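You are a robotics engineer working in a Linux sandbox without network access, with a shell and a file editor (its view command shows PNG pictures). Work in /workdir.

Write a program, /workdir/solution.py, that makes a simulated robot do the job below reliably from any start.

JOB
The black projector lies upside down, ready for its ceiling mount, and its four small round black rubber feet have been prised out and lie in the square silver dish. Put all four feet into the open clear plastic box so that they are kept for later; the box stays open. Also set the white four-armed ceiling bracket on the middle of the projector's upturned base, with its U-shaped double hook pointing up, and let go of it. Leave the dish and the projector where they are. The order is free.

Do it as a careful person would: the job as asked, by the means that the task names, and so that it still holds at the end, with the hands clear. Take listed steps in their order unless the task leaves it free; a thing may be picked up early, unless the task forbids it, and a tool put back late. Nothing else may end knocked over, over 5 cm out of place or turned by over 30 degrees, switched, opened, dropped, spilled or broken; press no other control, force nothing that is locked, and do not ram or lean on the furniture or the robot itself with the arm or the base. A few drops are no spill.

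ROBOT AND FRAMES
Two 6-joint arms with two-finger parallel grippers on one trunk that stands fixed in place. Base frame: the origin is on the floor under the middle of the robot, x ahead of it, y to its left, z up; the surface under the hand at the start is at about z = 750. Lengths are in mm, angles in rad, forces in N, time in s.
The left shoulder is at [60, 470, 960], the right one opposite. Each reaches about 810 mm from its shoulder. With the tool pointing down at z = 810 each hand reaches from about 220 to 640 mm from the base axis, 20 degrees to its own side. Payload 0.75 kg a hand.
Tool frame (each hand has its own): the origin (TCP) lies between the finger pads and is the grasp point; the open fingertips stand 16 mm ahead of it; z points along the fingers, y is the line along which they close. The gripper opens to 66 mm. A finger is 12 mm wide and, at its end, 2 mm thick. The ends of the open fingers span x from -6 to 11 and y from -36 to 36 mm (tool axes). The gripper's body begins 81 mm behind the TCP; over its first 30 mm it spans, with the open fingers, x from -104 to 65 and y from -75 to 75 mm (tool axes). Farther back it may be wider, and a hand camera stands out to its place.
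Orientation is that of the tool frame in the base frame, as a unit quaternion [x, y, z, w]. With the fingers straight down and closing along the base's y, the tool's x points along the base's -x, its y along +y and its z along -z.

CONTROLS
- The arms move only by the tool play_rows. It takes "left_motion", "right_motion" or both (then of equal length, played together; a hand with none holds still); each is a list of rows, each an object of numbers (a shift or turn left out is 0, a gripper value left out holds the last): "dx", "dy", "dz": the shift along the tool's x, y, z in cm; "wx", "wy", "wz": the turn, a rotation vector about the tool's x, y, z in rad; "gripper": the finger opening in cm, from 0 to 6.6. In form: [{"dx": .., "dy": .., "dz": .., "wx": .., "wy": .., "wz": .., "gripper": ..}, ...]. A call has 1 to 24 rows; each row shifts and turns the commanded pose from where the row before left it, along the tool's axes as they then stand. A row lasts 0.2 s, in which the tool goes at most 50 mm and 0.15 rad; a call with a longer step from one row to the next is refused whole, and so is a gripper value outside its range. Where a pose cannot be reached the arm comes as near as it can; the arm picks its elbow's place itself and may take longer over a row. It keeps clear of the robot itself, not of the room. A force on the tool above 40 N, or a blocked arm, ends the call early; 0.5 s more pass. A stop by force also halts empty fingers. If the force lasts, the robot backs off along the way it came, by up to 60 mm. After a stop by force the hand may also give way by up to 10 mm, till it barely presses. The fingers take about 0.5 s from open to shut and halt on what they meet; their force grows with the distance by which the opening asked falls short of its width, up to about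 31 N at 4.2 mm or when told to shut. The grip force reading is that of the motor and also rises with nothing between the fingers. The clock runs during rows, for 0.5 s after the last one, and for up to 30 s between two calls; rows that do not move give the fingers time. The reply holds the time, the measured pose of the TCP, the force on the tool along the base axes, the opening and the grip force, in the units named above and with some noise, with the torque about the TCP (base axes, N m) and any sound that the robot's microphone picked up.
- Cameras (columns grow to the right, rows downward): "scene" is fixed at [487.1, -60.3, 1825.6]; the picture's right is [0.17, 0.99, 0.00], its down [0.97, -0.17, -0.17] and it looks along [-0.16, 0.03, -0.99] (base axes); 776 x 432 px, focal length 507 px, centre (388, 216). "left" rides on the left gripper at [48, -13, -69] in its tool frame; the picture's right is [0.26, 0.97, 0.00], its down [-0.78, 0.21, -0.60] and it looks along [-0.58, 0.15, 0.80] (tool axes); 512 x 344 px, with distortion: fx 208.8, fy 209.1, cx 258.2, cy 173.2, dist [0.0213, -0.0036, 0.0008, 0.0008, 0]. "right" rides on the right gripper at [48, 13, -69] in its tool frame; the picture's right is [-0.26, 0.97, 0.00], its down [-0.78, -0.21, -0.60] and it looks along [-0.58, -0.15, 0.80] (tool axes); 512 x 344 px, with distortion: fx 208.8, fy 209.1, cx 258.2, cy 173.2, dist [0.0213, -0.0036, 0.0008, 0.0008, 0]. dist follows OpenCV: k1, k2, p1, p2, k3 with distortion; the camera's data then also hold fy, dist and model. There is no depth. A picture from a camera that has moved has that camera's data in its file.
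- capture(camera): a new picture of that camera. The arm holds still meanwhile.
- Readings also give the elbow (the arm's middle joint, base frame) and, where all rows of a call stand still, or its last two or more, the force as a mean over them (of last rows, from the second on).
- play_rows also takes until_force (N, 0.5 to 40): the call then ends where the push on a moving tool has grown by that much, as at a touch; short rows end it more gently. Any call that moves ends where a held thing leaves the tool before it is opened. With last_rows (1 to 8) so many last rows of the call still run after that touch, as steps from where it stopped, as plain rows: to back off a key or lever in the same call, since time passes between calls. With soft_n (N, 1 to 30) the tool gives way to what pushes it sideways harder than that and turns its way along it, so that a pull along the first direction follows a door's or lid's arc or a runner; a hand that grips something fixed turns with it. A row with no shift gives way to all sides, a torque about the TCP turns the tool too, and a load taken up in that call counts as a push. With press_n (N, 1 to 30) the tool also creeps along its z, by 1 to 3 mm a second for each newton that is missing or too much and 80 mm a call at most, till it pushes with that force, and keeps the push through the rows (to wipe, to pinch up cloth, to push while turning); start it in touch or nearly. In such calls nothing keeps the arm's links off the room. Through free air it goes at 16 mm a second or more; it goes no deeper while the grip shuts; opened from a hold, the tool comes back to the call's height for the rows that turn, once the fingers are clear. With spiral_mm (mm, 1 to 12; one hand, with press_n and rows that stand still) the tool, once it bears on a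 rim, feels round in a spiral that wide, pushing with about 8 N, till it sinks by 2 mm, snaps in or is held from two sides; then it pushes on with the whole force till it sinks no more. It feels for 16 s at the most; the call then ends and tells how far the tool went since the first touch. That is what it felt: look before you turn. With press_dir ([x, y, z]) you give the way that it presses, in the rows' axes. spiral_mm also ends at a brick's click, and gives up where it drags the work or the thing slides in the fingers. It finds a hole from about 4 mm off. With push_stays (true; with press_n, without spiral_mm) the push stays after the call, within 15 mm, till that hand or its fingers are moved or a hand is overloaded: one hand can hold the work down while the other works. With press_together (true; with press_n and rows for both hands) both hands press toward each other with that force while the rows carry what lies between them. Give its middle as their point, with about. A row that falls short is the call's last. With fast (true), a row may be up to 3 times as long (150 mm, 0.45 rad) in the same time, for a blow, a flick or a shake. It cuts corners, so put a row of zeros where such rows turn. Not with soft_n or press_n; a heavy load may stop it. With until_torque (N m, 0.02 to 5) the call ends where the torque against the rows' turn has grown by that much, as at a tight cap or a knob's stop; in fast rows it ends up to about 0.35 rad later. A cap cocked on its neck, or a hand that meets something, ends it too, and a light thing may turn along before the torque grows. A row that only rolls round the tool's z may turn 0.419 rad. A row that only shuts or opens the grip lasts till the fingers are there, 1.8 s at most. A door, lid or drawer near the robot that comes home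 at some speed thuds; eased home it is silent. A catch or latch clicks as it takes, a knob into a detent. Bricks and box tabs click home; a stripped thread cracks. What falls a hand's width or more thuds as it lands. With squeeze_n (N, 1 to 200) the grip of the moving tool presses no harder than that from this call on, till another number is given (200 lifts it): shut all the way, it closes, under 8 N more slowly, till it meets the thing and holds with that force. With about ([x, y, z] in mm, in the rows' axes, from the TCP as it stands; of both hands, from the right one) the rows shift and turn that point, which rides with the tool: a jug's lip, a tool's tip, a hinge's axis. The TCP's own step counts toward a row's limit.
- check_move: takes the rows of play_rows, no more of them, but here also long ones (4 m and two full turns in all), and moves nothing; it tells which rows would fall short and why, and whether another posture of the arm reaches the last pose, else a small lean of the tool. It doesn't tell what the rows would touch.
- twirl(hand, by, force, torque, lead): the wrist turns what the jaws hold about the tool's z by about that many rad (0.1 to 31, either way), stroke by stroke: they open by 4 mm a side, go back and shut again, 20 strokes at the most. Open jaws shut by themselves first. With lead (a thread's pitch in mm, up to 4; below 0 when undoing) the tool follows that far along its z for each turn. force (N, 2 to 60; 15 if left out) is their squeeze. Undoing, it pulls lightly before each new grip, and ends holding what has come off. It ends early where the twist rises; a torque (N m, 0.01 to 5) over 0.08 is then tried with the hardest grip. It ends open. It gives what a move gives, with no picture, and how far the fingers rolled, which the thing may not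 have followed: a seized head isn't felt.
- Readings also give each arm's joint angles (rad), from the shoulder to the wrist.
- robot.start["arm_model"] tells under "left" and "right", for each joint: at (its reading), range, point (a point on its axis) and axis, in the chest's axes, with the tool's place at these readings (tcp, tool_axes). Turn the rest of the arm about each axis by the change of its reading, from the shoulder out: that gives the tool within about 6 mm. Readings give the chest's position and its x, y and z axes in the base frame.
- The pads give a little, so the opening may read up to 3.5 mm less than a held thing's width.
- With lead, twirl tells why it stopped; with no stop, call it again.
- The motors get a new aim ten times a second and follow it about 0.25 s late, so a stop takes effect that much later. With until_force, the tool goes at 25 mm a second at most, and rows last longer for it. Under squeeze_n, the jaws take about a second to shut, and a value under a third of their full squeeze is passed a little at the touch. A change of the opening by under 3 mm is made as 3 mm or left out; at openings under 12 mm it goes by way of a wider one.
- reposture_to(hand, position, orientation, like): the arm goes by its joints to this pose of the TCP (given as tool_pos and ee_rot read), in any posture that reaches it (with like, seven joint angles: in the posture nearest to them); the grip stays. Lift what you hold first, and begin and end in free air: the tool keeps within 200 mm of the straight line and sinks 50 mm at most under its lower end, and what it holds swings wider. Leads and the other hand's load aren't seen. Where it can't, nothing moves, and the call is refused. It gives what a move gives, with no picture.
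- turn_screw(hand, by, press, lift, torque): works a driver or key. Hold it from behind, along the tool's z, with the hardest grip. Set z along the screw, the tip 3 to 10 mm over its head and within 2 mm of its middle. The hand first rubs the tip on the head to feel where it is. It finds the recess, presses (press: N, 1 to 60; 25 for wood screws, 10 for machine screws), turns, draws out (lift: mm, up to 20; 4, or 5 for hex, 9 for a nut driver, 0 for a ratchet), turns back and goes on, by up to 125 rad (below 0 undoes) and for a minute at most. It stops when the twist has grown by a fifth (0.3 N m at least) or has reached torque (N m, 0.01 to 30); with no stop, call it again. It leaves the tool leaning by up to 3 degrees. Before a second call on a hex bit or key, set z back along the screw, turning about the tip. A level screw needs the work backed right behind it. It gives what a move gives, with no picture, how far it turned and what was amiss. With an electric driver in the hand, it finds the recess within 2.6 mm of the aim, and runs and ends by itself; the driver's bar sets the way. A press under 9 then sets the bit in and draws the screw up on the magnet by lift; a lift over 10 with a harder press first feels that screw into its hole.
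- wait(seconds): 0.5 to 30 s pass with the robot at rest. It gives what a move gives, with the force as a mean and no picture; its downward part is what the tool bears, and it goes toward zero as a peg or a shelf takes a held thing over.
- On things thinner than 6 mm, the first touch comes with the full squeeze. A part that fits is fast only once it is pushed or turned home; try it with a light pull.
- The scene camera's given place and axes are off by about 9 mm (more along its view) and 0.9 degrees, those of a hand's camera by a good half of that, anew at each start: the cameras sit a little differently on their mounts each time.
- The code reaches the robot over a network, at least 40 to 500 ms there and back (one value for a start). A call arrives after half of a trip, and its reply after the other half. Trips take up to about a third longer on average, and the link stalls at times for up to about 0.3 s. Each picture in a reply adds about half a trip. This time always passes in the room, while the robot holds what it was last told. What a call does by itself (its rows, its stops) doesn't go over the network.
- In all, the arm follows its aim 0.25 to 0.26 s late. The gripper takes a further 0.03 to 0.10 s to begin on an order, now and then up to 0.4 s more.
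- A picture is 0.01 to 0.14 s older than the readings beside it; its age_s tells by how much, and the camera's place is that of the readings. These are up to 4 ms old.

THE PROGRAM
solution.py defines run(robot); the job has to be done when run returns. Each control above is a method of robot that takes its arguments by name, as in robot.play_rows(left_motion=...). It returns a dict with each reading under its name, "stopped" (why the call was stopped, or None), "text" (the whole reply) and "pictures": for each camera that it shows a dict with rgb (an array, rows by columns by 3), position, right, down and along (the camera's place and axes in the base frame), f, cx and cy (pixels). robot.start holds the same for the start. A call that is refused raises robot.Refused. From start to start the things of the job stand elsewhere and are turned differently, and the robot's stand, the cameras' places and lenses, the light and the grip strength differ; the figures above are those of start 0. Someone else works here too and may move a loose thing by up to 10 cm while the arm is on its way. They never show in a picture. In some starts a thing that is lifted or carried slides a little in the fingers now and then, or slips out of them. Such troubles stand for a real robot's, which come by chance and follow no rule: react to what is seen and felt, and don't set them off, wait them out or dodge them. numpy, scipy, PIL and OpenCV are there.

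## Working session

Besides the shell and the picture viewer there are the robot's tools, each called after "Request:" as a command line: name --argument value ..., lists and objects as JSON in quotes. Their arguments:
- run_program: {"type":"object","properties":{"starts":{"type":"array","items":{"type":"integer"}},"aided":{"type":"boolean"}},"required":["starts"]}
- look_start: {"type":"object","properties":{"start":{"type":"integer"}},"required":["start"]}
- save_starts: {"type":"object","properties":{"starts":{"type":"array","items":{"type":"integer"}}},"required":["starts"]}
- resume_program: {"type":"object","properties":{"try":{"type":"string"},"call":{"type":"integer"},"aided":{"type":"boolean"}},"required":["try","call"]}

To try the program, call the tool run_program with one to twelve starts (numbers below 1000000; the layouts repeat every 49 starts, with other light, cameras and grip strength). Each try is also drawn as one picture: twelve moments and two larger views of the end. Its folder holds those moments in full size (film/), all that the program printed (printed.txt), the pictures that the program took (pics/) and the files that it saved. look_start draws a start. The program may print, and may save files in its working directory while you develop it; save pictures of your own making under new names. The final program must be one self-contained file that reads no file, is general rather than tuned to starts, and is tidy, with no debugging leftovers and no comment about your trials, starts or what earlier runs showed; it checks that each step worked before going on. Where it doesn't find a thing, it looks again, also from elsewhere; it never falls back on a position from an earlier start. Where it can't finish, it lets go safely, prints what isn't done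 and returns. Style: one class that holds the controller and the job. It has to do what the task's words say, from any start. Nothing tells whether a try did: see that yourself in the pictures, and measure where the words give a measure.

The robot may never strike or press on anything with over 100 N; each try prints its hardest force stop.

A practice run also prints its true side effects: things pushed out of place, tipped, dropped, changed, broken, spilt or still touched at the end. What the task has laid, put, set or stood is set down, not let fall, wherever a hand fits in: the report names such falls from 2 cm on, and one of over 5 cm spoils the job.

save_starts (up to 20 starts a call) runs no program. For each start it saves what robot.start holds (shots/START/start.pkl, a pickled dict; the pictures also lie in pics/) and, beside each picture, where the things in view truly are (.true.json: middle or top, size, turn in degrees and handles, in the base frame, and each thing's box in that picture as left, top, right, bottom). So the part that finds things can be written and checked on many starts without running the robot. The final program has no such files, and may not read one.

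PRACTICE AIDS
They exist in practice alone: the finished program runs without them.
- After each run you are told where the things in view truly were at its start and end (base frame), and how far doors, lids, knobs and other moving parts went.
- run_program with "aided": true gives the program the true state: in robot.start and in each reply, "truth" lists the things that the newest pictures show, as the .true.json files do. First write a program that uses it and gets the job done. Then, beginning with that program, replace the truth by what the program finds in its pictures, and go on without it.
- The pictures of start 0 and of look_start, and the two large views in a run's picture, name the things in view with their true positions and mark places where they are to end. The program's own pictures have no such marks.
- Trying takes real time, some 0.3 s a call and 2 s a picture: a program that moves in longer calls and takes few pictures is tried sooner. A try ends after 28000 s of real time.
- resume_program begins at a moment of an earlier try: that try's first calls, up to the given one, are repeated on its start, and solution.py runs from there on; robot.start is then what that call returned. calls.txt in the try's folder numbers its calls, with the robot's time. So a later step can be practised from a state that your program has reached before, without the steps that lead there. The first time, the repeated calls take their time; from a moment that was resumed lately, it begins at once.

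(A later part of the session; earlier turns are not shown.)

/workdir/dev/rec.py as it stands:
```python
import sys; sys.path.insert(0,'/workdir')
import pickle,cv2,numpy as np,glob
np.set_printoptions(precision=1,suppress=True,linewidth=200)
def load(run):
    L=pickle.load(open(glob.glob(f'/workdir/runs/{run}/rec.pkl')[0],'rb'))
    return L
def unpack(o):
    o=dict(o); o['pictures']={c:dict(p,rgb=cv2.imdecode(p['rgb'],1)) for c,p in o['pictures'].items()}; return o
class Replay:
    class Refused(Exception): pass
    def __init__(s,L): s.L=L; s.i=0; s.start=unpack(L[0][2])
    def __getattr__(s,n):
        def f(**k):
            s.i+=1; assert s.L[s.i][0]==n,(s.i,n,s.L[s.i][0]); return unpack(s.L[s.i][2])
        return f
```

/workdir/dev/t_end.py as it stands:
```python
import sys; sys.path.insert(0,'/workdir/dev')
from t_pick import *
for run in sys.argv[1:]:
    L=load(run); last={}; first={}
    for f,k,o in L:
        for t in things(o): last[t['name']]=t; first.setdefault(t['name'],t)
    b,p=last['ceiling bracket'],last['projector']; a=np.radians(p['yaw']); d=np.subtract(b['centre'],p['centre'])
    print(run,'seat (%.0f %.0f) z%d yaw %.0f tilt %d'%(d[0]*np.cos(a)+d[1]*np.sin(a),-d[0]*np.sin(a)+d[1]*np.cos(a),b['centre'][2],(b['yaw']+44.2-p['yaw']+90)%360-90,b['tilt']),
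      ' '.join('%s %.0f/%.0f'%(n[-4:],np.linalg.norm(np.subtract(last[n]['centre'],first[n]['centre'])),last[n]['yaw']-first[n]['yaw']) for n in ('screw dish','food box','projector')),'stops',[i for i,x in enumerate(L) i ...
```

Request:
run_program --starts '[17,4,9,11,20,13]' --aided true

```text
start 17: the program ran to its end; ended at 408 s after 183 calls; force stops 0; side effects: none; picture: runs/022_start17/film.png
truly, at the start (base frame, mm): rubber foot middle [312.0, -32.0, 756.0], turned -90.0 degrees; food box middle [360.0, -176.0, 780.0], turned 5.0 degrees; rubber foot middle [312.0, -68.0, 756.0], turned -90.0 degrees; rubber foot middle [348.0, -32.0, 756.0], turned -90.0 degrees; rubber foot middle [348.0, -68.0, 756.0], turned -90.0 degrees; ceiling bracket middle [560.0, -150.0, 775.0], turned -90.0 degrees; projector middle [438.0, 233.0, 810.0], turned -49.0 degrees; screw dish middle [330.0, -50.0, 756.0], turned -90.0 degrees; tilt foot middle [375.0, 159.0, 857.0], turned -49.0 degrees; lens cap middle [373.0, 70.0, 822.0], turned -49.0 degrees; focus ring middle [380.0, 77.0, 822.0], turned to 20.0 degrees (shut 0.0, open 120.0); first bracket arm middle [481.0, -135.0, 767.0], slid to 0.0 (shut -46.0, open 24.0); first arm pivot middle [502.0, -147.0, 774.0], turned to 0.0 degrees (shut -60.0, open 40.0); bracket yoke middle [560.0, -150.0, 792.0], turned to 0.0 degrees (shut 0.0, open 360.0); dust filter middle [368.0, 360.0, 817.0], turned -49.0 degrees; second bracket arm middle [544.0, -67.0, 767.0], slid to -0.0 (shut -48.0, open 22.0)
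truly, at the end (base frame, mm): rubber foot middle [384.0, -182.0, 757.0], turned -96.0 degrees; food box middle [360.0, -176.0, 780.0], turned 5.0 degrees; rubber foot middle [368.0, -175.0, 757.0], turned -51.0 degrees; rubber foot middle [336.0, -183.0, 757.0], turned -23.0 degrees; rubber foot middle [353.0, -186.0, 757.0], turned -9.0 degrees; ceiling bracket middle [445.0, 242.0, 889.0], turned 87.0 degrees; projector middle [438.0, 233.0, 810.0], turned -49.0 degrees; screw dish middle [332.0, -50.0, 756.0], turned -90.0 degrees; lid middle [380.0, -600.0, 763.0], turned -90.0 degrees; dust filter middle [368.0, 360.0, 817.0], turned -49.0 degrees; fourth bracket arm middle [435.0, 325.0, 878.0], slid to -0.0 (shut -48.0, open 22.0); fourth arm pivot middle [446.0, 302.0, 885.0], turned to 0.1 degrees (shut -60.0, open 40.0); third bracket arm middle [377.0, 255.0, 884.0], slid to 0.1 (shut -34.0, open 36.0); third arm pivot middle [388.0, 248.0, 890.0], turned to -1.9 degrees (shut -60.0, open 40.0); bracket yoke middle [446.0, 242.0, 906.0], turned to 1.2 degrees (shut 0.0, open 360.0)
truly, parts that move: focus ring turns from 0 (shut) to 120 (open) degrees: 20 at the start, 20 to 20 on the way, 20 at the end; first bracket arm slides from -46 (shut) to 24 (open) mm: 0 at the start, 0 to 0 on the way, -0 at the end; first arm pivot turns from -60 (shut) to 40 (open) degrees: 0 at the start, -0.1 to 0.9 on the way, 0.9 at the end; bracket yoke turns from 0 (shut) to 360 (open) degrees: 0 at the start, -0.6 to 1.2 on the way, 1.2 at the end; second bracket arm slides from -48 (shut) to 22 (open) mm: -0 at the start, -0 to -0 on the way, -0 at the end; fourth arm pivot turns from -60 (shut) to 40 (open) degrees: -0 at the start, -0 to 0.1 on the way, 0.1 at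 the end; second arm pivot turns from -60 (shut) to 40 (open) degrees: 0 at the start, -0.2 to 0 on the way, -0.2 at the end; fourth bracket arm slides from -48 (shut) to 22 (open) mm: 0 at the start, 0 to 0 on the way, -0 at the end
calls 184 seated True cpu 16 feet 4

start 4: the program ran to its end; ended at 342 s after 162 calls; force stops 0; side effects: none; picture: runs/022_start4/film.png
truly, at the start (base frame, mm): rubber foot middle [312.0, 18.0, 756.0], turned -90.0 degrees; food box middle [307.0, -223.0, 780.0], turned 163.0 degrees; rubber foot middle [312.0, -18.0, 756.0], turned -90.0 degrees; rubber foot middle [348.0, 18.0, 756.0], turned -90.0 degrees; rubber foot middle [348.0, -18.0, 756.0], turned -90.0 degrees; ceiling bracket middle [560.0, -100.0, 775.0], turned -90.0 degrees; projector middle [340.0, 236.0, 810.0], turned -90.0 degrees; screw dish middle [330.0, 0.0, 756.0], turned -90.0 degrees; tilt foot middle [244.0, 220.0, 857.0], turned -90.0 degrees; focus ring middle [195.0, 154.0, 822.0], turned to 20.0 degrees (shut 0.0, open 120.0); lens cap middle [185.0, 154.0, 822.0], turned -90.0 degrees; lid middle [380.0, -550.0, 763.0], turned -90.0 degrees; first bracket arm middle [481.0, -85.0, 767.0], slid to 0.0 (shut -46.0, open 24.0); dust filter middle [369.0, 379.0, 817.0], turned -90.0 degrees; video lead plug middle [620.0, -520.0, 755.0], turned 0.0 degrees; second bracket arm middle [544.0, -17.0, 767.0], slid to -0.0 (shut -48.0, open 22.0)
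truly, at the end (base frame, mm): rubber foot middle [318.0, -226.0, 757.0], turned -80.0 degrees; food box middle [307.0, -223.0, 780.0], turned 163.0 degrees; rubber foot middle [300.0, -225.0, 757.0], turned -107.0 degrees; rubber foot middle [328.0, -242.0, 757.0], turned -76.0 degrees; rubber foot middle [284.0, -215.0, 757.0], turned -27.0 degrees; ceiling bracket middle [355.0, 233.0, 884.0], turned -134.0 degrees; projector middle [340.0, 236.0, 810.0], turned -90.0 degrees; screw dish middle [331.0, 8.0, 756.0], turned -91.0 degrees; lid middle [380.0, -550.0, 763.0], turned -90.0 degrees; dust filter middle [369.0, 379.0, 817.0], turned -90.0 degrees; first bracket arm middle [310.0, 299.0, 876.0], slid to -0.0 (shut -46.0, open 24.0); first arm pivot middle [316.0, 275.0, 883.0], turned to -3.7 degrees (shut -60.0, open 40.0); second bracket arm middle [401.0, 303.0, 876.0], slid to -0.1 (shut -48.0, open 22.0); second arm pivot middle [395.0, 278.0, 883.0], turned to 0.5 degrees (shut -60.0, open 40.0); bracket yoke middle [356.0, 233.0, 901.0], turned to 1.0 degrees (shut 0.0, open 360.0); tilt foot middle [244.0, 220.0, 857.0], turned -90.0 degrees
truly, parts that move: focus ring turns from 0 (shut) to 120 (open) degrees: 20 at the start, 20 to 20 on the way, 20 at the end; first bracket arm slides from -46 (shut) to 24 (open) mm: 0 at the start, -0.1 to 0 on the way, -0 at the end; second bracket arm slides from -48 (shut) to 22 (open) mm: -0 at the start, -0.1 to -0 on the way, -0.1 at the end; bracket yoke turns from 0 (shut) to 360 (open) degrees: 0 at the start, 0 to 1.3 on the way, 1 at the end; fourth bracket arm slides from -48 (shut) to 22 (open) mm: 0 at the start, 0 to 0 on the way, 0 at the end; third bracket arm slides from -34 (shut) to 36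 (open) mm: -0 at the start, -0 to 0.1 on the way, 0 at the end; first arm pivot turns from -60 (shut) to 40 (open) degrees: 0 at the start, -5 to 0 on the way, -3.7 at the end; second arm pivot turns from -60 (shut) to 40 (open) degrees: 0 at the start, -0.5 to 0.5 on the way, 0.5 at the end
calls 163 seated True cpu 14 feet 4

start 9: the program ran to its end; ended at 276 s after 143 calls; force stops 0; side effects: none; picture: runs/022_start9/film.png
truly, at the start (base frame, mm): food box middle [258.0, -309.0, 780.0], turned -111.0 degrees; rubber foot middle [298.0, -32.0, 756.0], turned -90.0 degrees; rubber foot middle [298.0, -68.0, 756.0], turned -90.0 degrees; ceiling bracket middle [510.0, -150.0, 775.0], turned -90.0 degrees; projector middle [409.0, 294.0, 810.0], turned -81.0 degrees; screw dish middle [280.0, -50.0, 756.0], turned -90.0 degrees; lens cap middle [269.0, 189.0, 822.0], turned -81.0 degrees; focus ring middle [278.0, 190.0, 822.0], turned to 20.0 degrees (shut 0.0, open 120.0); tilt foot middle [317.0, 263.0, 857.0], turned -81.0 degrees; fourth arm pivot middle [513.0, -210.0, 774.0], turned to -0.0 degrees (shut -60.0, open 40.0); fourth bracket arm middle [526.0, -233.0, 767.0], slid to 0.0 (shut -48.0, open 22.0); bracket yoke middle [510.0, -149.0, 792.0], turned to 0.0 degrees (shut 0.0, open 360.0); first arm pivot middle [452.0, -147.0, 774.0], turned to 0.0 degrees (shut -60.0, open 40.0); first bracket arm middle [431.0, -135.0, 767.0], slid to 0.0 (shut -46.0, open 24.0); third bracket arm middle [579.0, -159.0, 767.0], slid to -0.0 (shut -34.0, open 36.0); second arm pivot middle [507.0, -89.0, 774.0], turned to 0.0 degrees (shut -60.0, open 40.0)
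truly, at the end (base frame, mm): food box middle [258.0, -309.0, 780.0], turned -111.0 degrees; ceiling bracket middle [424.0, 294.0, 888.0], turned -125.0 degrees; projector middle [409.0, 294.0, 810.0], turned -81.0 degrees; screw dish middle [283.0, -49.0, 756.0], turned -89.0 degrees; lid middle [330.0, -600.0, 763.0], turned -90.0 degrees; first bracket arm middle [368.0, 352.0, 884.0], slid to -0.1 (shut -46.0, open 24.0); dust filter middle [416.0, 439.0, 817.0], turned -81.0 degrees; first arm pivot middle [379.0, 330.0, 890.0], turned to 0.0 degrees (shut -60.0, open 40.0); second bracket arm middle [459.0, 371.0, 880.0], slid to -0.0 (shut -48.0, open 22.0); second arm pivot middle [457.0, 346.0, 886.0], turned to 0.0 degrees (shut -60.0, open 40.0); bracket yoke middle [426.0, 295.0, 905.0], turned to 0.2 degrees (shut 0.0, open 360.0); tilt foot middle [317.0, 263.0, 857.0], turned -81.0 degrees; fourth arm pivot middle [392.0, 243.0, 889.0], turned to -0.0 degrees (shut -60.0, open 40.0); video lead plug middle [570.0, -570.0, 755.0], turned 0.0 degrees; third arm pivot middle [470.0, 258.0, 885.0], turned to -1.0 degrees (shut -60.0, open 40.0); fourth bracket arm middle [389.0, 217.0, 883.0], slid to 0.0 (shut -48.0, open 22.0)
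truly, parts that move: focus ring turns from 0 (shut) to 120 (open) degrees: 20 at the start, 20 to 20 on the way, 20 at the end; fourth arm pivot turns from -60 (shut) to 40 (open) degrees: -0 at the start, -0 to -0 on the way, -0 at the end; fourth bracket arm slides from -48 (shut) to 22 (open) mm: 0 at the start, 0 to 0 on the way, 0 at the end; bracket yoke turns from 0 (shut) to 360 (open) degrees: 0 at the start, 0 to 1.1 on the way, 0.2 at the end; first arm pivot turns from -60 (shut) to 40 (open) degrees: 0 at the start, 0 to 0.1 on the way, 0 at the end; first bracket arm slides from -46 (shut) to 24 (open) mm: 0 at the start, -0.1 to 0 on the way, -0.1 at the end; third bracket arm slides from -34 (shut) to 36 (open) mm: -0 at the start, -0 to -0 on the way, 0 at the end; second arm pivot turns from -60 (shut) to 40 (open) degrees: 0 at the start, 0 to 0.1 on the way, 0 at the end
calls 144 seated True cpu 26 feet 4

start 11: the program ran to its end; ended at 313 s after 141 calls; force stops 0; side effects: none; picture: runs/022_start11/film.png
truly, at the start (base frame, mm): rubber foot middle [362.0, -32.0, 756.0], turned -90.0 degrees; food box middle [405.0, -279.0, 780.0], turned -141.0 degrees; rubber foot middle [362.0, -68.0, 756.0], turned -90.0 degrees; rubber foot middle [398.0, -32.0, 756.0], turned -90.0 degrees; rubber foot middle [398.0, -68.0, 756.0], turned -90.0 degrees; ceiling bracket middle [610.0, -150.0, 775.0], turned -90.0 degrees; projector middle [485.0, 276.0, 810.0], turned -62.0 degrees; screw dish middle [380.0, -50.0, 756.0], turned -90.0 degrees; lens cap middle [386.0, 131.0, 822.0], turned -62.0 degrees; focus ring middle [394.0, 136.0, 822.0], turned to 20.0 degrees (shut 0.0, open 120.0); tilt foot middle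 [407.0, 217.0, 857.0], turned -62.0 degrees; first bracket arm middle [531.0, -135.0, 767.0], slid to 0.0 (shut -46.0, open 24.0); second bracket arm middle [594.0, -67.0, 767.0], slid to -0.0 (shut -48.0, open 22.0); dust filter middle [445.0, 415.0, 817.0], turned -62.0 degrees; first arm pivot middle [552.0, -147.0, 774.0], turned to 0.0 degrees (shut -60.0, open 40.0); second arm pivot middle [607.0, -89.0, 774.0], turned to 0.0 degrees (shut -60.0, open 40.0)
truly, at the end (base frame, mm): food box middle [405.0, -279.0, 780.0], turned -141.0 degrees; rubber foot middle [397.0, -284.0, 757.0], turned 166.0 degrees; ceiling bracket middle [502.0, 280.0, 884.0], turned 74.0 degrees; projector middle [485.0, 276.0, 810.0], turned -62.0 degrees; screw dish middle [380.0, -50.0, 756.0], turned -90.0 degrees; lid middle [430.0, -600.0, 763.0], turned -90.0 degrees; dust filter middle [445.0, 415.0, 817.0], turned -62.0 degrees; third bracket arm middle [439.0, 308.0, 876.0], slid to 0.0 (shut -34.0, open 36.0); fourth bracket arm middle [510.0, 363.0, 876.0], slid to -0.0 (shut -48.0, open 22.0); third arm pivot middle [448.0, 299.0, 883.0], turned to 0.2 degrees (shut -60.0, open 40.0); fourth arm pivot middle [517.0, 339.0, 883.0], turned to 0.9 degrees (shut -60.0, open 40.0); bracket yoke middle [502.0, 279.0, 901.0], turned to -0.8 degrees (shut 0.0, open 360.0)
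truly, parts that move: focus ring turns from 0 (shut) to 120 (open) degrees: 20 at the start, 20 to 20 on the way, 20 at the end; first bracket arm slides from -46 (shut) to 24 (open) mm: 0 at the start, 0 to 0 on the way, -0 at the end; second bracket arm slides from -48 (shut) to 22 (open) mm: -0 at the start, -0 to -0 on the way, 0 at the end; first arm pivot turns from -60 (shut) to 40 (open) degrees: 0 at the start, -3 to 0 on the way, -2.1 at the end; second arm pivot turns from -60 (shut) to 40 (open) degrees: 0 at the start, -0.3 to 0 on the way, -0 at the end; bracket yoke turns from 0 (shut) to 360 (open) degrees: 0 at the start, -0.8 to 0 on the way, -0.8 at the end; fourth arm pivot turns from -60 (shut) to 40 (open) degrees: -0 at the start, -0 to 1.1 on the way, 0.9 at the end; fourth bracket arm slides from -48 (shut) to 22 (open) mm: 0 at the start, 0 to 0 on the way, -0 at the end
calls 142 seated True cpu 12 feet 4

start 20: the program ran to its end; ended at 480 s after 235 calls; force stops 1, the hardest at 40 N; side effects: none; picture: runs/022_start20/film.png
truly, at the start (base frame, mm): rubber foot middle [312.0, -32.0, 756.0], turned -90.0 degrees; food box middle [365.0, -328.0, 780.0], turned -69.0 degrees; rubber foot middle [312.0, -68.0, 756.0], turned -90.0 degrees; rubber foot middle [348.0, -32.0, 756.0], turned -90.0 degrees; rubber foot middle [348.0, -68.0, 756.0], turned -90.0 degrees; ceiling bracket middle [560.0, -150.0, 775.0], turned -90.0 degrees; projector middle [421.0, 249.0, 810.0], turned -32.0 degrees; screw dish middle [330.0, -50.0, 756.0], turned -90.0 degrees; tilt foot middle [383.0, 159.0, 857.0], turned -32.0 degrees; lens cap middle [407.0, 74.0, 822.0], turned -32.0 degrees; focus ring middle [412.0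, 82.0, 822.0], turned to 20.0 degrees (shut 0.0, open 120.0); second bracket arm middle [544.0, -67.0, 767.0], slid to -0.0 (shut -48.0, open 22.0); first bracket arm middle [481.0, -135.0, 767.0], slid to 0.0 (shut -46.0, open 24.0); dust filter middle [317.0, 349.0, 817.0], turned -32.0 degrees; second arm pivot middle [557.0, -90.0, 774.0], turned to 0.0 degrees (shut -60.0, open 40.0); first arm pivot middle [502.0, -147.0, 774.0], turned to 0.0 degrees (shut -60.0, open 40.0)
truly, at the end (base frame, mm): rubber foot middle [370.0, -340.0, 757.0], turned -94.0 degrees; food box middle [365.0, -328.0, 780.0], turned -69.0 degrees; rubber foot middle [367.0, -358.0, 757.0], turned -119.0 degrees; ceiling bracket middle [431.0, 258.0, 888.0], turned 104.0 degrees; projector middle [421.0, 249.0, 810.0], turned -32.0 degrees; screw dish middle [325.0, -46.0, 756.0], turned -91.0 degrees; lid middle [380.0, -600.0, 763.0], turned -90.0 degrees; fourth bracket arm middle [396.0, 335.0, 884.0], slid to 0.0 (shut -48.0, open 22.0); dust filter middle [317.0, 349.0, 817.0], turned -32.0 degrees; fourth arm pivot middle [414.0, 316.0, 890.0], turned to -0.2 degrees (shut -60.0, open 40.0); third bracket arm middle [363.0, 251.0, 878.0], slid to 0.0 (shut -34.0, open 36.0); third arm pivot middle [374.0, 248.0, 885.0], turned to -0.9 degrees (shut -60.0, open 40.0); bracket yoke middle [430.0, 257.0, 905.0], turned to -0.4 degrees (shut 0.0, open 360.0); first arm pivot middle [488.0, 269.0, 890.0], turned to 0.6 degrees (shut -60.0, open 40.0)
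truly, parts that move: focus ring turns from 0 (shut) to 120 (open) degrees: 20 at the start, 20 to 20 on the way, 20 at the end; second bracket arm slides from -48 (shut) to 22 (open) mm: -0 at the start, -0 to -0 on the way, -0 at the end; first bracket arm slides from -46 (shut) to 24 (open) mm: 0 at the start, -0.2 to 0 on the way, -0.2 at the end; second arm pivot turns from -60 (shut) to 40 (open) degrees: 0 at the start, -0.3 to 0.1 on the way, 0 at the end; first arm pivot turns from -60 (shut) to 40 (open) degrees: 0 at the start, -0.2 to 0.7 on the way, 0.6 at the end; bracket yoke turns from 0 (shut) to 360 (open) degrees: 0 at the start, -0.6 to 0.7 on the way, -0.4 at the end; fourth arm pivot turns from -60 (shut) to 40 (open) degrees: -0 at the start, -0.2 to -0 on the way, -0.2 at the end; fourth bracket arm slides from -48 (shut) to 22 (open) mm: 0 at the start, 0 to 0 on the way, 0 at the end
move_bracket was cut short: stopped in row 10 (left hand): the force on the tool passed its limit at 40 N (the readings are from after the stop); the commanded pose is now the measured one
calls 236 seated True cpu 19 feet 4

start 13: the program ran to its end; ended at 341 s after 144 calls; force stops 0; side effects: none; picture: runs/022_start13/film.png
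truly, at the start (base frame, mm): rubber foot middle [362.0, -32.0, 756.0], turned -90.0 degrees; food box middle [442.0, -295.0, 780.0], turned 179.0 degrees; rubber foot middle [362.0, -68.0, 756.0], turned -90.0 degrees; rubber foot middle [398.0, -32.0, 756.0], turned -90.0 degrees; rubber foot middle [398.0, -68.0, 756.0], turned -90.0 degrees; ceiling bracket middle [610.0, -150.0, 775.0], turned -90.0 degrees; projector middle [474.0, 257.0, 810.0], turned -7.0 degrees; screw dish middle [380.0, -50.0, 756.0], turned -90.0 degrees; tilt foot middle [477.0, 160.0, 857.0], turned -7.0 degrees; lens cap middle [535.0, 92.0, 822.0], turned -7.0 degrees; focus ring middle [536.0, 102.0, 822.0], turned to 20.0 degrees (shut 0.0, open 120.0); dust filter middle [337.0, 304.0, 817.0], turned -7.0 degrees; first bracket arm middle [531.0, -135.0, 767.0], slid to 0.0 (shut -46.0, open 24.0); second bracket arm middle [594.0, -67.0, 767.0], slid to -0.0 (shut -48.0, open 22.0); bracket yoke middle [610.0, -150.0, 792.0], turned to 0.0 degrees (shut 0.0, open 360.0); fourth arm pivot middle [613.0, -211.0, 774.0], turned to -0.0 degrees (shut -60.0, open 40.0)
truly, at the end (base frame, mm): rubber foot middle [449.0, -294.0, 757.0], turned -46.0 degrees; food box middle [442.0, -295.0, 780.0], turned 179.0 degrees; rubber foot middle [432.0, -301.0, 756.0], turned -30.0 degrees; rubber foot middle [466.0, -301.0, 757.0], turned -47.0 degrees; rubber foot middle [418.0, -292.0, 757.0], turned -52.0 degrees; ceiling bracket middle [477.0, 271.0, 888.0], turned 129.0 degrees; projector middle [474.0, 257.0, 810.0], turned -7.0 degrees; screw dish middle [378.0, -44.0, 756.0], turned -89.0 degrees; lid middle [430.0, -600.0, 763.0], turned -90.0 degrees; fourth bracket arm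 middle [412.0, 325.0, 884.0], slid to 0.0 (shut -48.0, open 22.0); fourth arm pivot middle [436.0, 316.0, 890.0], turned to 0.1 degrees (shut -60.0, open 40.0); dust filter middle [337.0, 304.0, 817.0], turned -7.0 degrees; bracket yoke middle [477.0, 269.0, 905.0], turned to 0.1 degrees (shut 0.0, open 360.0); first arm pivot middle [524.0, 305.0, 890.0], turned to 0.3 degrees (shut -60.0, open 40.0); third bracket arm middle [418.0, 235.0, 878.0], slid to 0.1 (shut -34.0, open 36.0); third arm pivot middle [430.0, 237.0, 885.0], turned to -1.6 degrees (shut -60.0, open 40.0)
truly, parts that move: focus ring turns from 0 (shut) to 120 (open) degrees: 20 at the start, 20 to 20 on the way, 20 at the end; first bracket arm slides from -46 (shut) to 24 (open) mm: 0 at the start, -0.1 to 0 on the way, -0.1 at the end; second bracket arm slides from -48 (shut) to 22 (open) mm: -0 at the start, -0 to -0 on the way, -0 at the end; bracket yoke turns from 0 (shut) to 360 (open) degrees: 0 at the start, 0 to 0.7 on the way, 0.1 at the end; fourth arm pivot turns from -60 (shut) to 40 (open) degrees: -0 at the start, -0 to 0.1 on the way, 0.1 at the end; fourth bracket arm slides from -48 (shut) to 22 (open) mm: 0 at the start, 0 to 0 on the way, 0 at the end; third bracket arm slides from -34 (shut) to 36 (open) mm: -0 at the start, -0 to 0.1 on the way, 0.1 at the end; first arm pivot turns from -60 (shut) to 40 (open) degrees: 0 at the start, -0.1 to 0.3 on the way, 0.3 at the end
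calls 145 seated True cpu 14 feet 4
```

```bash
cd /workdir; export OMP_NUM_THREADS=1; R=$(ls runs | grep ^022); python3 dev/t_end.py $R; python3 dev/t_pick.py $R | cut -c1-230
```

```text
022_start11 seat (4 17) z884 yaw 180 tilt 0 dish 0/0  box 0/0 ctor 0/0 stops []
022_start13 seat (1 14) z888 yaw 180 tilt 4 dish 6/1  box 0/0 ctor 0/0 stops []
022_start17 seat (-2 11) z889 yaw 180 tilt 4 dish 2/0  box 0/0 ctor 0/0 stops []
022_start20 seat (4 13) z888 yaw 180 tilt 4 dish 6/-1  box 0/0 ctor 0/0 stops [198]
022_start4 seat (3 15) z884 yaw 0 tilt 0 dish 8/-1  box 0/0 ctor 0/0 stops []
022_start9 seat (2 15) z888 yaw 0 tilt 3 dish 3/1  box 0/0 ctor 0/0 stops []
022_start11 
8 True: t0.0 22.0>21.0 10.0>9.1 0.5>2.6 -1.2>3.2 4.0>2.6 G8.8 4.5>3.7 18.8>17.1
27 True: t0.0 22.0>22.9 10.0>10.5 0.5>1.6 -1.1>1.3 -2.7>1.9 2.7>2.4 G8.8 3.2>3.9 19.0>18.7
47 True: t0.0 22.0>19.8 10.0>7.3 10.0>11.7 10.0>10.4 0.5>1.4 -1.1>2.2 3.0>3.3 G8.7 5.1>6.4 21.4>22.1
68 True: t0.0 22.0>22.9 10.0>9.6 0.5>2.4 -1.0>1.1 -2.6>2.4 3.2>2.4 G8.8 3.2>3.0 18.0>18.3
022_start13 
8 True: t0.0 22.0>19.3 10.0>9.7 10.0>8.3 10.0>9.2 0.5>1.7 -1.2>0.8 -2.8>0.6 1.4>0.6 G9.0 D(-4,4,0) 1.9>4.6 19.7>20.5
30 True: t0.0 22.0>23.0 10.0>10.1 0.5>1.2 -1.1>1.1 -2.7>2.4 3.3>2.5 G9.0 3.3>3.7 18.7>16.3
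50 True: t0.0 22.0>20.4 10.0>11.4 0.5>3.1 -1.1>1.0 -2.7>0.4 D(1,1,0) -4.3>0.4 1.3>0.5 G9.0 2.3>3.8 18.9>20.0
71 True: t0.0 22.0>20.8 10.0>11.0 10.0>9.3 0.5>0.2 -1.0>1.4 D(0,1,0) -2.5>1.4 D(1,0,0) 2.2>2.9 1.4>1.4 G8.8 2.7>1.9 16.9>17.1
022_start17 
8 True: t0.0 22.0>22.0 10.0>9.8 10.0>8.0 0.5>1.7 -1.0>1.2 -2.5>1.2 D(0,-1,0) 2.0>1.2 D(-1,0,0) G9.0 2.0>2.0 17.0>16.0
32 True: t0.0 22.0>22.4 22.0>23.6 10.0>9.0 0.5>1.3 -1.0>1.3 D(1,0,0) -2.5>1.3 2.2>2.9 D(-1,0,0) 1.4>0.9 G9.0 2.1>3.3 18.4>18.3
58 True: t0.0 22.0>20.9 10.0>9.9 0.5>0.8 D(1,0,0) -0.9>0.6 -2.4>0.5 D(0,1,0) 1.4>1.6 D(0,-1,0) G9.0 D(0,1,0) 2.3>2.6 D(1,-1,0) 17.6>18.3
81 True: t0.0 22.0>21.5 10.0>10.4 0.5>0.9 -1.0>0.9 D(1,0,0) -2.5>0.9 1.7>0.9 G9.0 2.2>2.9 17.9>19.3
022_start20 
8 True: t0.0 22.0>20.0 22.0>23.0 10.0>10.1 0.5>1.4 -1.0>2.4 D(1,1,0) 3.2>2.9 D(-1,-1,0) G8.9 3.7>4.5 19.6>19.2
29 True: t0.0 22.0>22.0 10.0>11.8 0.5>0.7 -1.1>0.8 -2.7>1.3 D(0,1,0) 2.1>1.8 D(1,0,0) G8.9 2.6>3.8 18.9>20.7
47 True: t0.0 22.0>21.4 10.0>10.5 0.5>1.5 -1.1>1.6 -2.7>1.6 2.3>1.5 G8.9 2.1>4.1 19.1>20.9
65 True: t0.0 22.0>19.6 10.0>9.2 0.5>1.6 -1.1>1.6 D(1,2,0) -2.8>2.1 D(-1,-1,0) 3.0>3.8 D(-1,-1,0) 2.2>1.7 G8.9 2.4>5.0 20.0>21.3
86 True: t0.0 22.0>20.3 10.0>9.8 0.5>0.4 -1.1>1.1 D(1,1,0) -2.6>1.2 2.0>2.7 1.2>0.7 G8.9 2.0>4.4 D(0,1,6) 19.4>18.0 D(-1,-1,14)
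115 True: t0.0 22.0>22.0 10.0>10.0 0.5>1.3 -1.1>1.3 D(1,0,0) -2.6>0.8 D(0,1,0) 1.6>1.9 D(0,-1,0) G8.9 D(-1,1,0) 2.6>5.0 D(-1,1,0) 20.1>21.0
135 True: t0.0 22.0>22.1 10.0>9.2 0.5>0.6 -1.0>0.5 D(0,1,0) -2.4>0.6 1.4>1.1 D(0,-1,0) G8.9 1.9>2.4 17.3>16.8
022_start4 
8 True: t20.0 22.5>21.7 10.5>11.6 10.5>10.0 1.0>3.5 -0.7>4.3 D(1,0,0) 5.1>4.2 D(-2,-2,0) G8.9 5.1>5.9 20.8>19.2
28 True: t0.0 22.0>22.5 10.0>10.8 0.5>1.2 D(0,1,0) -1.1>1.7 -2.7>1.7 2.5>1.2 G8.9 2.0>2.2 17.2>16.7
48 True: t20.0 22.5>23.0 10.5>11.2 1.0>3.2 D(0,1,0) -0.6>3.6 4.4>7.6 3.6>3.8 G8.9 4.9>4.4 19.4>21.7
68 True: t0.0 22.0>19.8 10.0>9.0 10.0>10.5 0.5>2.0 -1.1>0.9 D(0,1,0) -2.6>1.2 D(0,-1,0) 2.0>0.9 D(0,1,0) G8.9 D(1,6,0) 1.7>1.7 16.8>19.0
88 True: t2.5 22.2>24.0 10.2>10.1 10.2>9.2 0.7>1.9 -0.9>1.9 D(0,1,0) -2.4>1.7 D(1,0,0) 2.5>1.2 G8.9 3.0>3.9 19.0>18.1
022_start9 
8 True: t0.0 22.0>20.2 10.0>9.8 0.5>1.5 D(1,1,0) -1.0>1.5 -2.5>1.0 1.9>1.6 G8.8 2.3>1.7 16.7>14.3
28 True: t0.0 22.0>22.1 22.0>20.5 10.0>10.6 0.5>1.9 -1.0>0.8 D(0,1,0) -2.4>0.4 D(1,0,0) -3.9>0.8 D(0,1,0) 1.7>0.9 D(-1,-1,0) G8.8 1.7>1.7 16.7>15.3
51 True: t0.0 22.0>20.4 10.0>9.8 10.0>8.8 0.5>1.7 -0.9>0.8 -2.3>1.0 1.8>1.5 G8.8 3.2>4.0 19.1>18.4
72 True: t0.0 22.0>22.3 10.0>9.4 0.5>1.2 -0.9>0.2 D(1,0,0) -2.2>0.3 -3.6>0.2 1.1>2.8 0.3>1.2 D(-1,0,0) G8.8 D(1,0,0) 2.0>2.2 D(1,-1,0) 17.3>17.2
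```

View /workdir/runs/022_start20/film.png

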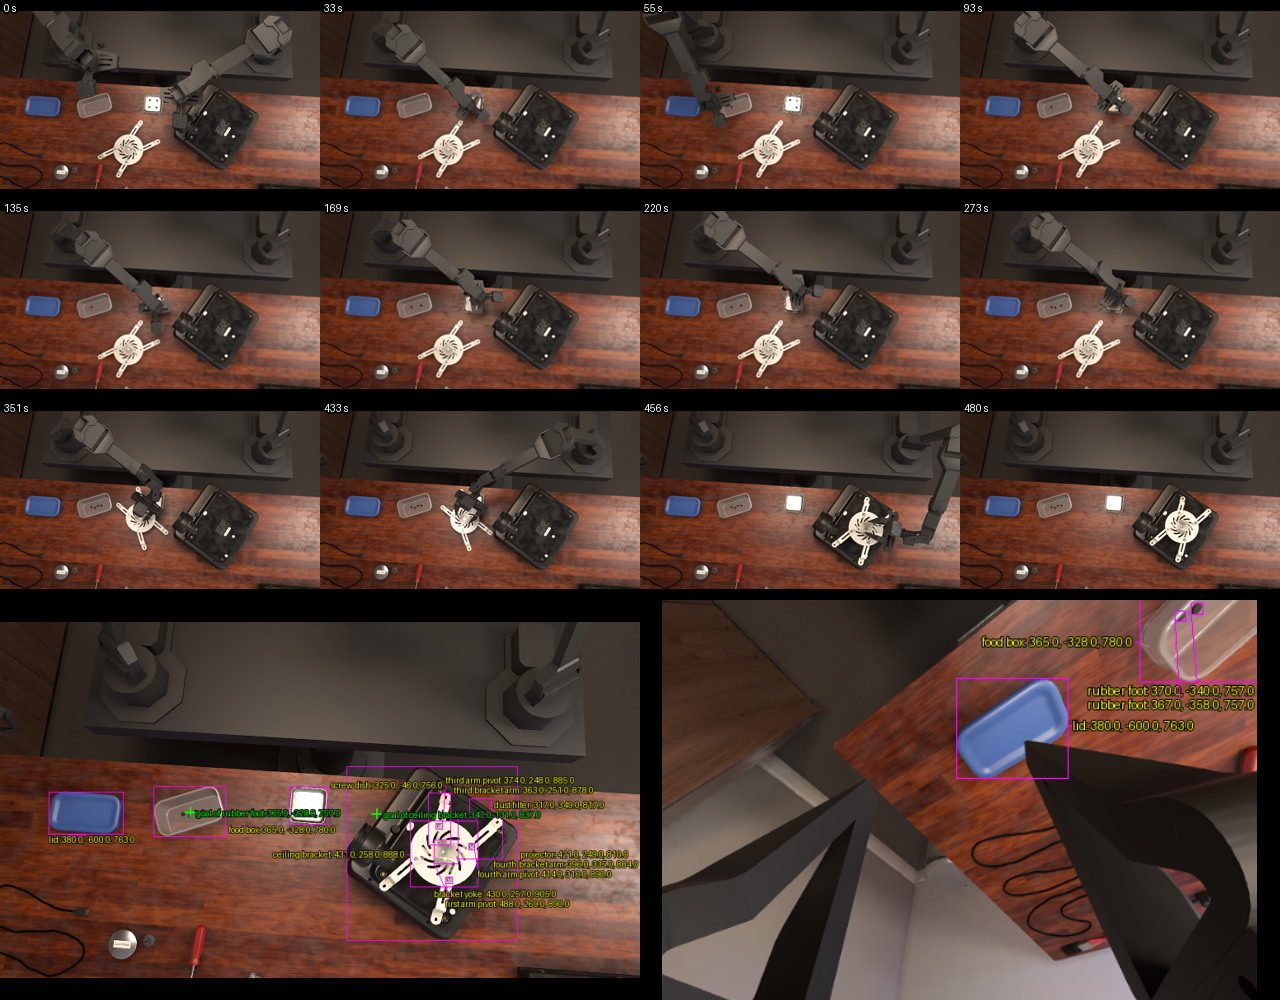

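```bash
cd /workdir; for r in 022_start20 022_start4 022_start17; do echo $r; grep -E "put_foot|match\(view., dish, .*, 12, 5\)|free_hand|count_feet" runs/$r/trace.txt | cut -c1-200; done; for r in 022_start9 022_start11 022_start13; do grep -E "match\(view., dish, .*, 12, 5\)" runs/$r/trace.txt | sed 's/.*> //' | tr '\n' ' '; done; echo; awk '$1>=186 && $1<=235' runs/022_start20/trace.txt | grep -vE "match|learn" | cut -c1-170 | sed 's/lag.*\]\]//'
```

```text
022_start20
 19  put_foot(R) -> True
 21   match(viewR, dish, <344.3 -299.6 834.7 y-35.3 t0.1>, 12, 5) -> fit(<343.9 -304.7 834.7 y-42.8 t0.0> 0.05/0.48)
 39  put_foot(R) -> False
 41   match(viewR, dish, <355.7 -340.6 837.3 y12.2 t0.2>, 12, 5) -> fit(<367.3 -320.6 839.5 y20.5 t0.2> 0.35/0.51)
 41  free_hand(R) -> None
 57  put_foot(R) -> False
 59   match(viewR, dish, <355.1 -338.4 839.2 y11.7 t0.2>, 12, 5) -> fit(<367.7 -320.4 839.8 y20.3 t0.1> 0.35/0.51)
 59  free_hand(R) -> None
 76  put_foot(R) -> True
 78   match(viewR, dish, <344.5 -340.5 838.5 y10.5 t0.4>, 12, 5) -> fit(<359.2 -327.6 838.7 y8.1 t0.0> 0.10/0.57)
 97  put_foot(R) -> False
108  free_hand(R) -> None
125  put_foot(R) -> True
127   match(viewR, dish, <378.7 -340.5 837.8 y-1.5 t0.1>, 12, 5) -> fit(<366.5 -327.0 837.9 y5.0 t0.0> 0.11/0.52)
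145  put_foot(R) -> True
147   match(viewR, dish, <384.7 -317.3 837.7 y-40.7 t0.0>, 12, 5) -> fit(<378.6 -329.2 837.8 y-45.4 t0.0> 0.01/0.45)
153  count_feet(R) -> None
199 free_hand(L) -> None
022_start4
 18  put_foot(R) -> True
 20   match(viewR, dish, <293.0 -262.2 843.5 y14.2 t20.1>, 12, 5) -> fit(<295.0 -250.5 844.3 y9.8 t0.1> 0.04/0.33)
 38  put_foot(R) -> True
 40   match(viewR, dish, <281.1 -248.2 838.1 y65.2 t0.1>, 12, 5) -> fit(<290.5 -236.1 835.4 y72.4 t0.1> 0.10/0.37)
 58  put_foot(R) -> True
 60   match(viewR, dish, <325.6 -256.8 838.2 y10.4 t19.8>, 12, 5) -> fit(<313.7 -244.4 838.2 y10.6 t0.0> 0.01/0.43)
 79  put_foot(R) -> False
 81   match(viewR, dish, <293.0 -217.6 838.3 y71.9 t0.1>, 12, 5) -> fit(<295.3 -224.6 835.3 y69.1 t0.3> 0.29/0.44)
 81  free_hand(R) -> None
 99  put_foot(R) -> True
101   match(viewR, dish, <331.5 -221.1 835.3 y-17.4 t2.7>, 12, 5) -> fit(<316.3 -233.6 833.9 y-16.7 t0.2> 0.27/0.46)
107  count_feet(R) -> None
022_start17
 19  put_foot(R) -> True
 24   match(viewR, dish, <397.5 -191.5 839.9 y35.9 t0.3>, 12, 5) -> fit(<385.0 -197.9 839.6 y42.8 t0.1> 0.02/0.20)
 45  put_foot(R) -> True
 50   match(viewR, dish, <364.8 -195.3 838.7 y109.1 t0.2>, 12, 5) -> fit(<355.7 -179.2 838.9 y95.5 t0.1> 0.19/0.32)
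 68  put_foot(R) -> True
 73   match(viewR, dish, <360.8 -166.2 839.8 y78.4 t0.1>, 12, 5) -> fit(<364.4 -170.4 839.9 y81.1 t0.0> 0.06/0.31)
 91  put_foot(R) -> True
 96   match(viewR, dish, <366.7 -214.8 839.4 y122.2 t0.1>, 12, 5) -> fit(<377.9 -209.3 838.9 y116.4 t0.0> 0.02/0.20)
102  count_feet(R) -> None
0.07/0.48) 0.06/0.55) 0.04/0.48) 0.04/0.49) 0.06/0.46) 0.12/0.56) 0.06/0.50) 0.01/0.49) 0.12/0.44) 0.04/0.44) 0.02/0.57) 0.05/0.51) 
186 move_bracket() CUT stopped in row 10 (left hand): the force on the tool passed 
186  find(bracket, projector) -> True
186   survey() -> (projector, box, dish, bracket)
186    move(R, <264.0 -611.5 1066.1 y-20.0 t0.0>) -> None err [0.5, -1.0, 1.4] rot 0.3  g 65.7
189  bracket_seated() -> False
189  plan_carry() -> leg(L hold<1.1 -2.4 59.3 y113.8 t55.0> slid<415.2 -77.9 750.0 y-142.9 t0.0> goal<434.2 273.6 862.0 y147.6 t0.0>)
189  take_bracket(leg(L hold<1.1 -2.4 59.3 y113.8 t55.0> slid<415.2 -77.9 750.0 y-142.9 t0.0> goal<434.2 273.6 862.0 y147.6 t0.0>)) -> True
189   inspect(L, bracket, (-60, 0, 150), -29.1, 66.0) -> viewL
189    move(L, <349.1 -27.5 912.5 y-29.1 t10.0>) -> None err [-1.7, -0.3, -2.2] rot 0.3  g 65.9
192   move(L, <415.1 -80.1 859.3 y-28.7 t55.0>) -> None err [0.7, -1.5, 1.9] rot 0.4  g 65.9
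193   settle(L, <415.1 -80.1 859.3 y-28.7 t55.0>, 3.0) -> None
194   lower(L, <415.1 -80.1 809.3 y-28.7 t55.0>) -> None
194    move(L, <415.1 -80.1 843.9 y-28.7 t55.0>) -> None err [-0.4, -0.8, 1.3] rot 0.3  g 65.9
195    move(L, <415.1 -80.1 826.6 y-28.7 t55.0>) -> None err [-0.0, 0.5, -1.2] rot 0.3  g 65.9
196    move(L, <415.1 -80.1 809.3 y-28.7 t55.0>) -> None err [0.5, -0.8, 1.0] rot 0.2  g 65.9
197   settle(L, <415.1 -80.1 809.3 y-28.7 t55.0>, 2.0) -> None
197   grip(L, 0) -> 37.8
198  carry_bracket(leg(L hold<1.1 -2.4 59.3 y113.8 t55.0> slid<415.2 -77.9 750.0 y-142.9 t0.0> goal<434.2 273.6 862.0 y147.6 t0.0>)) CUT stopped in row 10 (left hand): th
198   carry_over(L, <434.6 276.2 921.3 y-98.6 t55.0>) CUT stopped in row 10 (left hand): the force on the tool passed 
198    move(L, <415.5 -80.7 958.3 y-28.9 t55.4>) CUT stopped in row 10 (left hand): the force on the tool passed 
199 free_hand(L) -> None
199  touch_down(L, <413.1 -77.2 809.7 y-29.0 t53.7>, 3.6, 0.0) -> None
199   move(L, <413.1 -77.2 813.3 y-29.0 t53.7>) -> None err [-1.0, -0.6, -0.5] rot 0.5  g 37.8
199    sync(L) -> None
201   move(L, <413.1 -77.2 808.1 y-29.0 t53.7>) -> None err [0.0, -0.9, 3.0] rot 0.2  g 37.8
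202   move(L, <413.1 -77.2 802.9 y-29.0 t53.7>) -> None err [0.9, -2.3, 8.2] rot 0.7  g 37.8
203   move(L, <413.1 -77.2 797.7 y-29.0 t53.7>) -> None err [2.8, -3.6, 13.5] rot 1.1  g 37.8
204  let_go(L) -> None
204   grip(L, 66.0) -> 65.7
205   move(L, <415.5 -80.9 886.1 y-28.5 t54.7>) -> None err [1.5, 0.5, 5.6] rot 0.7  g 65.7
206 move_bracket() -> False
206  find(bracket, projector) -> True
206   survey() -> (projector, box, dish, bracket)
206    move(L, <264.0 611.5 1066.1 y20.0 t0.0>) -> None err [0.3, 0.6, -1.3] rot 0.3  g 65.7
209  bracket_seated() -> False
209  plan_carry() -> leg(L hold<1.1 -2.4 59.3 y113.8 t55.0> slid<418.6 -77.9 750.0 y-142.4 t0.0> goal<439.0 270.3 862.0 y147.3 t0.0>)
209  take_bracket(leg(L hold<1.1 -2.4 59.3 y113.8 t55.0> slid<418.6 -77.9 750.0 y-142.4 t0.0> goal<439.0 270.3 862.0 y147.3 t0.0>)) -> True
209   inspect(L, bracket, (-60, 0, 150), -28.6, 66.0) -> viewL
209    move(L, <352.1 -28.1 912.5 y-28.6 t10.0>) -> None err [-0.6, 2.0, -0.8] rot 0.4  g 65.7
212   move(L, <416.7 -76.1 859.3 y-28.1 t55.0>) -> None err [1.7, -0.7, 3.3] rot 0.4  g 65.7
213   settle(L, <416.7 -76.1 859.3 y-28.1 t55.0>, 3.0) -> None
214   lower(L, <416.7 -76.1 809.3 y-28.1 t55.0>) -> None
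214    move(L, <416.7 -76.1 844.8 y-28.1 t55.0>) -> None err [1.2, -0.4, 1.0] rot 0.5  g 65.7
215    move(L, <416.7 -76.1 827.0 y-28.1 t55.0>) -> None err [-0.2, -0.5, -0.3] rot 0.1  g 65.7
216    move(L, <416.7 -76.1 809.3 y-28.1 t55.0>) -> None err [-0.6, -0.5, -0.5] rot 0.2  g 65.7
217   settle(L, <416.7 -76.1 809.3 y-28.1 t55.0>, 2.0) -> None
217   grip(L, 0) -> 37.8
218  carry_bracket(leg(L hold<1.1 -2.4 59.3 y113.8 t55.0> slid<418.6 -77.9 750.0 y-142.4 t0.0> goal<439.0 270.3 862.0 y147.3 t0.0>)) -> None
218   carry_over(L, <439.4 272.9 921.3 y-98.9 t55.0>) -> None
218    move(L, <416.2 -76.6 957.0 y-28.2 t54.9>) -> None err [-1.7, 1.1, 3.0] rot 0.7  g 37.8
220    settle(L, <416.2 -76.6 957.0 y-28.2 t54.9>, 4.0) -> None
220    move(L, <439.4 272.9 957.0 y-98.9 t55.0>) -> None err [1.1, 2.1, -4.4] rot 1.1  g 37.8
222    settle(L, <439.4 272.9 957.0 y-98.9 t55.0>, 4.0) -> None
223   lower(L, <439.4 272.9 946.3 y-98.9 t55.0>) -> None
223    move(L, <439.4 272.9 946.3 y-98.9 t55.0>) -> None err [-0.9, 2.3, -3.4] rot 1.0  g 37.8
225   settle(L, <428.2 268.3 938.8 y-98.9 t54.1>, 2.5) -> None
225    move(L, <428.2 268.3 938.8 y-98.9 t54.1>) -> None err [0.0, 2.6, -5.2] rot 1.0  g 37.8
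226    move(L, <428.2 268.3 938.8 y-98.9 t54.1>) -> None err [0.9, 0.6, -1.2] rot 0.3  g 37.8
227   touch_down(L, <428.2 268.3 920.8 y-98.9 t54.1>, 2, 0.0) -> None
227    move(L, <428.2 268.3 922.8 y-98.9 t54.1>) -> None err [1.0, -0.4, 0.4] rot 0.7  g 37.8
228    move(L, <428.2 268.3 919.4 y-98.9 t54.1>) -> None err [0.8, -0.4, 1.9] rot 1.5  g 37.8
229    move(L, <428.2 268.3 916.1 y-98.9 t54.1>) -> None err [1.1, -1.1, 4.8] rot 1.6  g 37.8
230    move(L, <428.2 268.3 912.7 y-98.9 t54.1>) -> None err [1.4, -1.7, 7.7] rot 1.5  g 37.8
231   let_go(L) -> None
231    grip(L, 66.0) -> 65.7
232    move(L, <429.6 266.6 996.0 y-100.2 t54.6>) -> None err [-0.2, 0.6, -2.9] rot 0.3  g 65.7
233 move_bracket() -> True
233  find(bracket, projector) -> True
233   survey() -> (projector, box, dish, bracket)
233    move(L, <264.0 611.5 1066.1 y20.0 t0.0>) -> None err [0.6, -0.8, -0.7] rot 0.3  g 65.7
```

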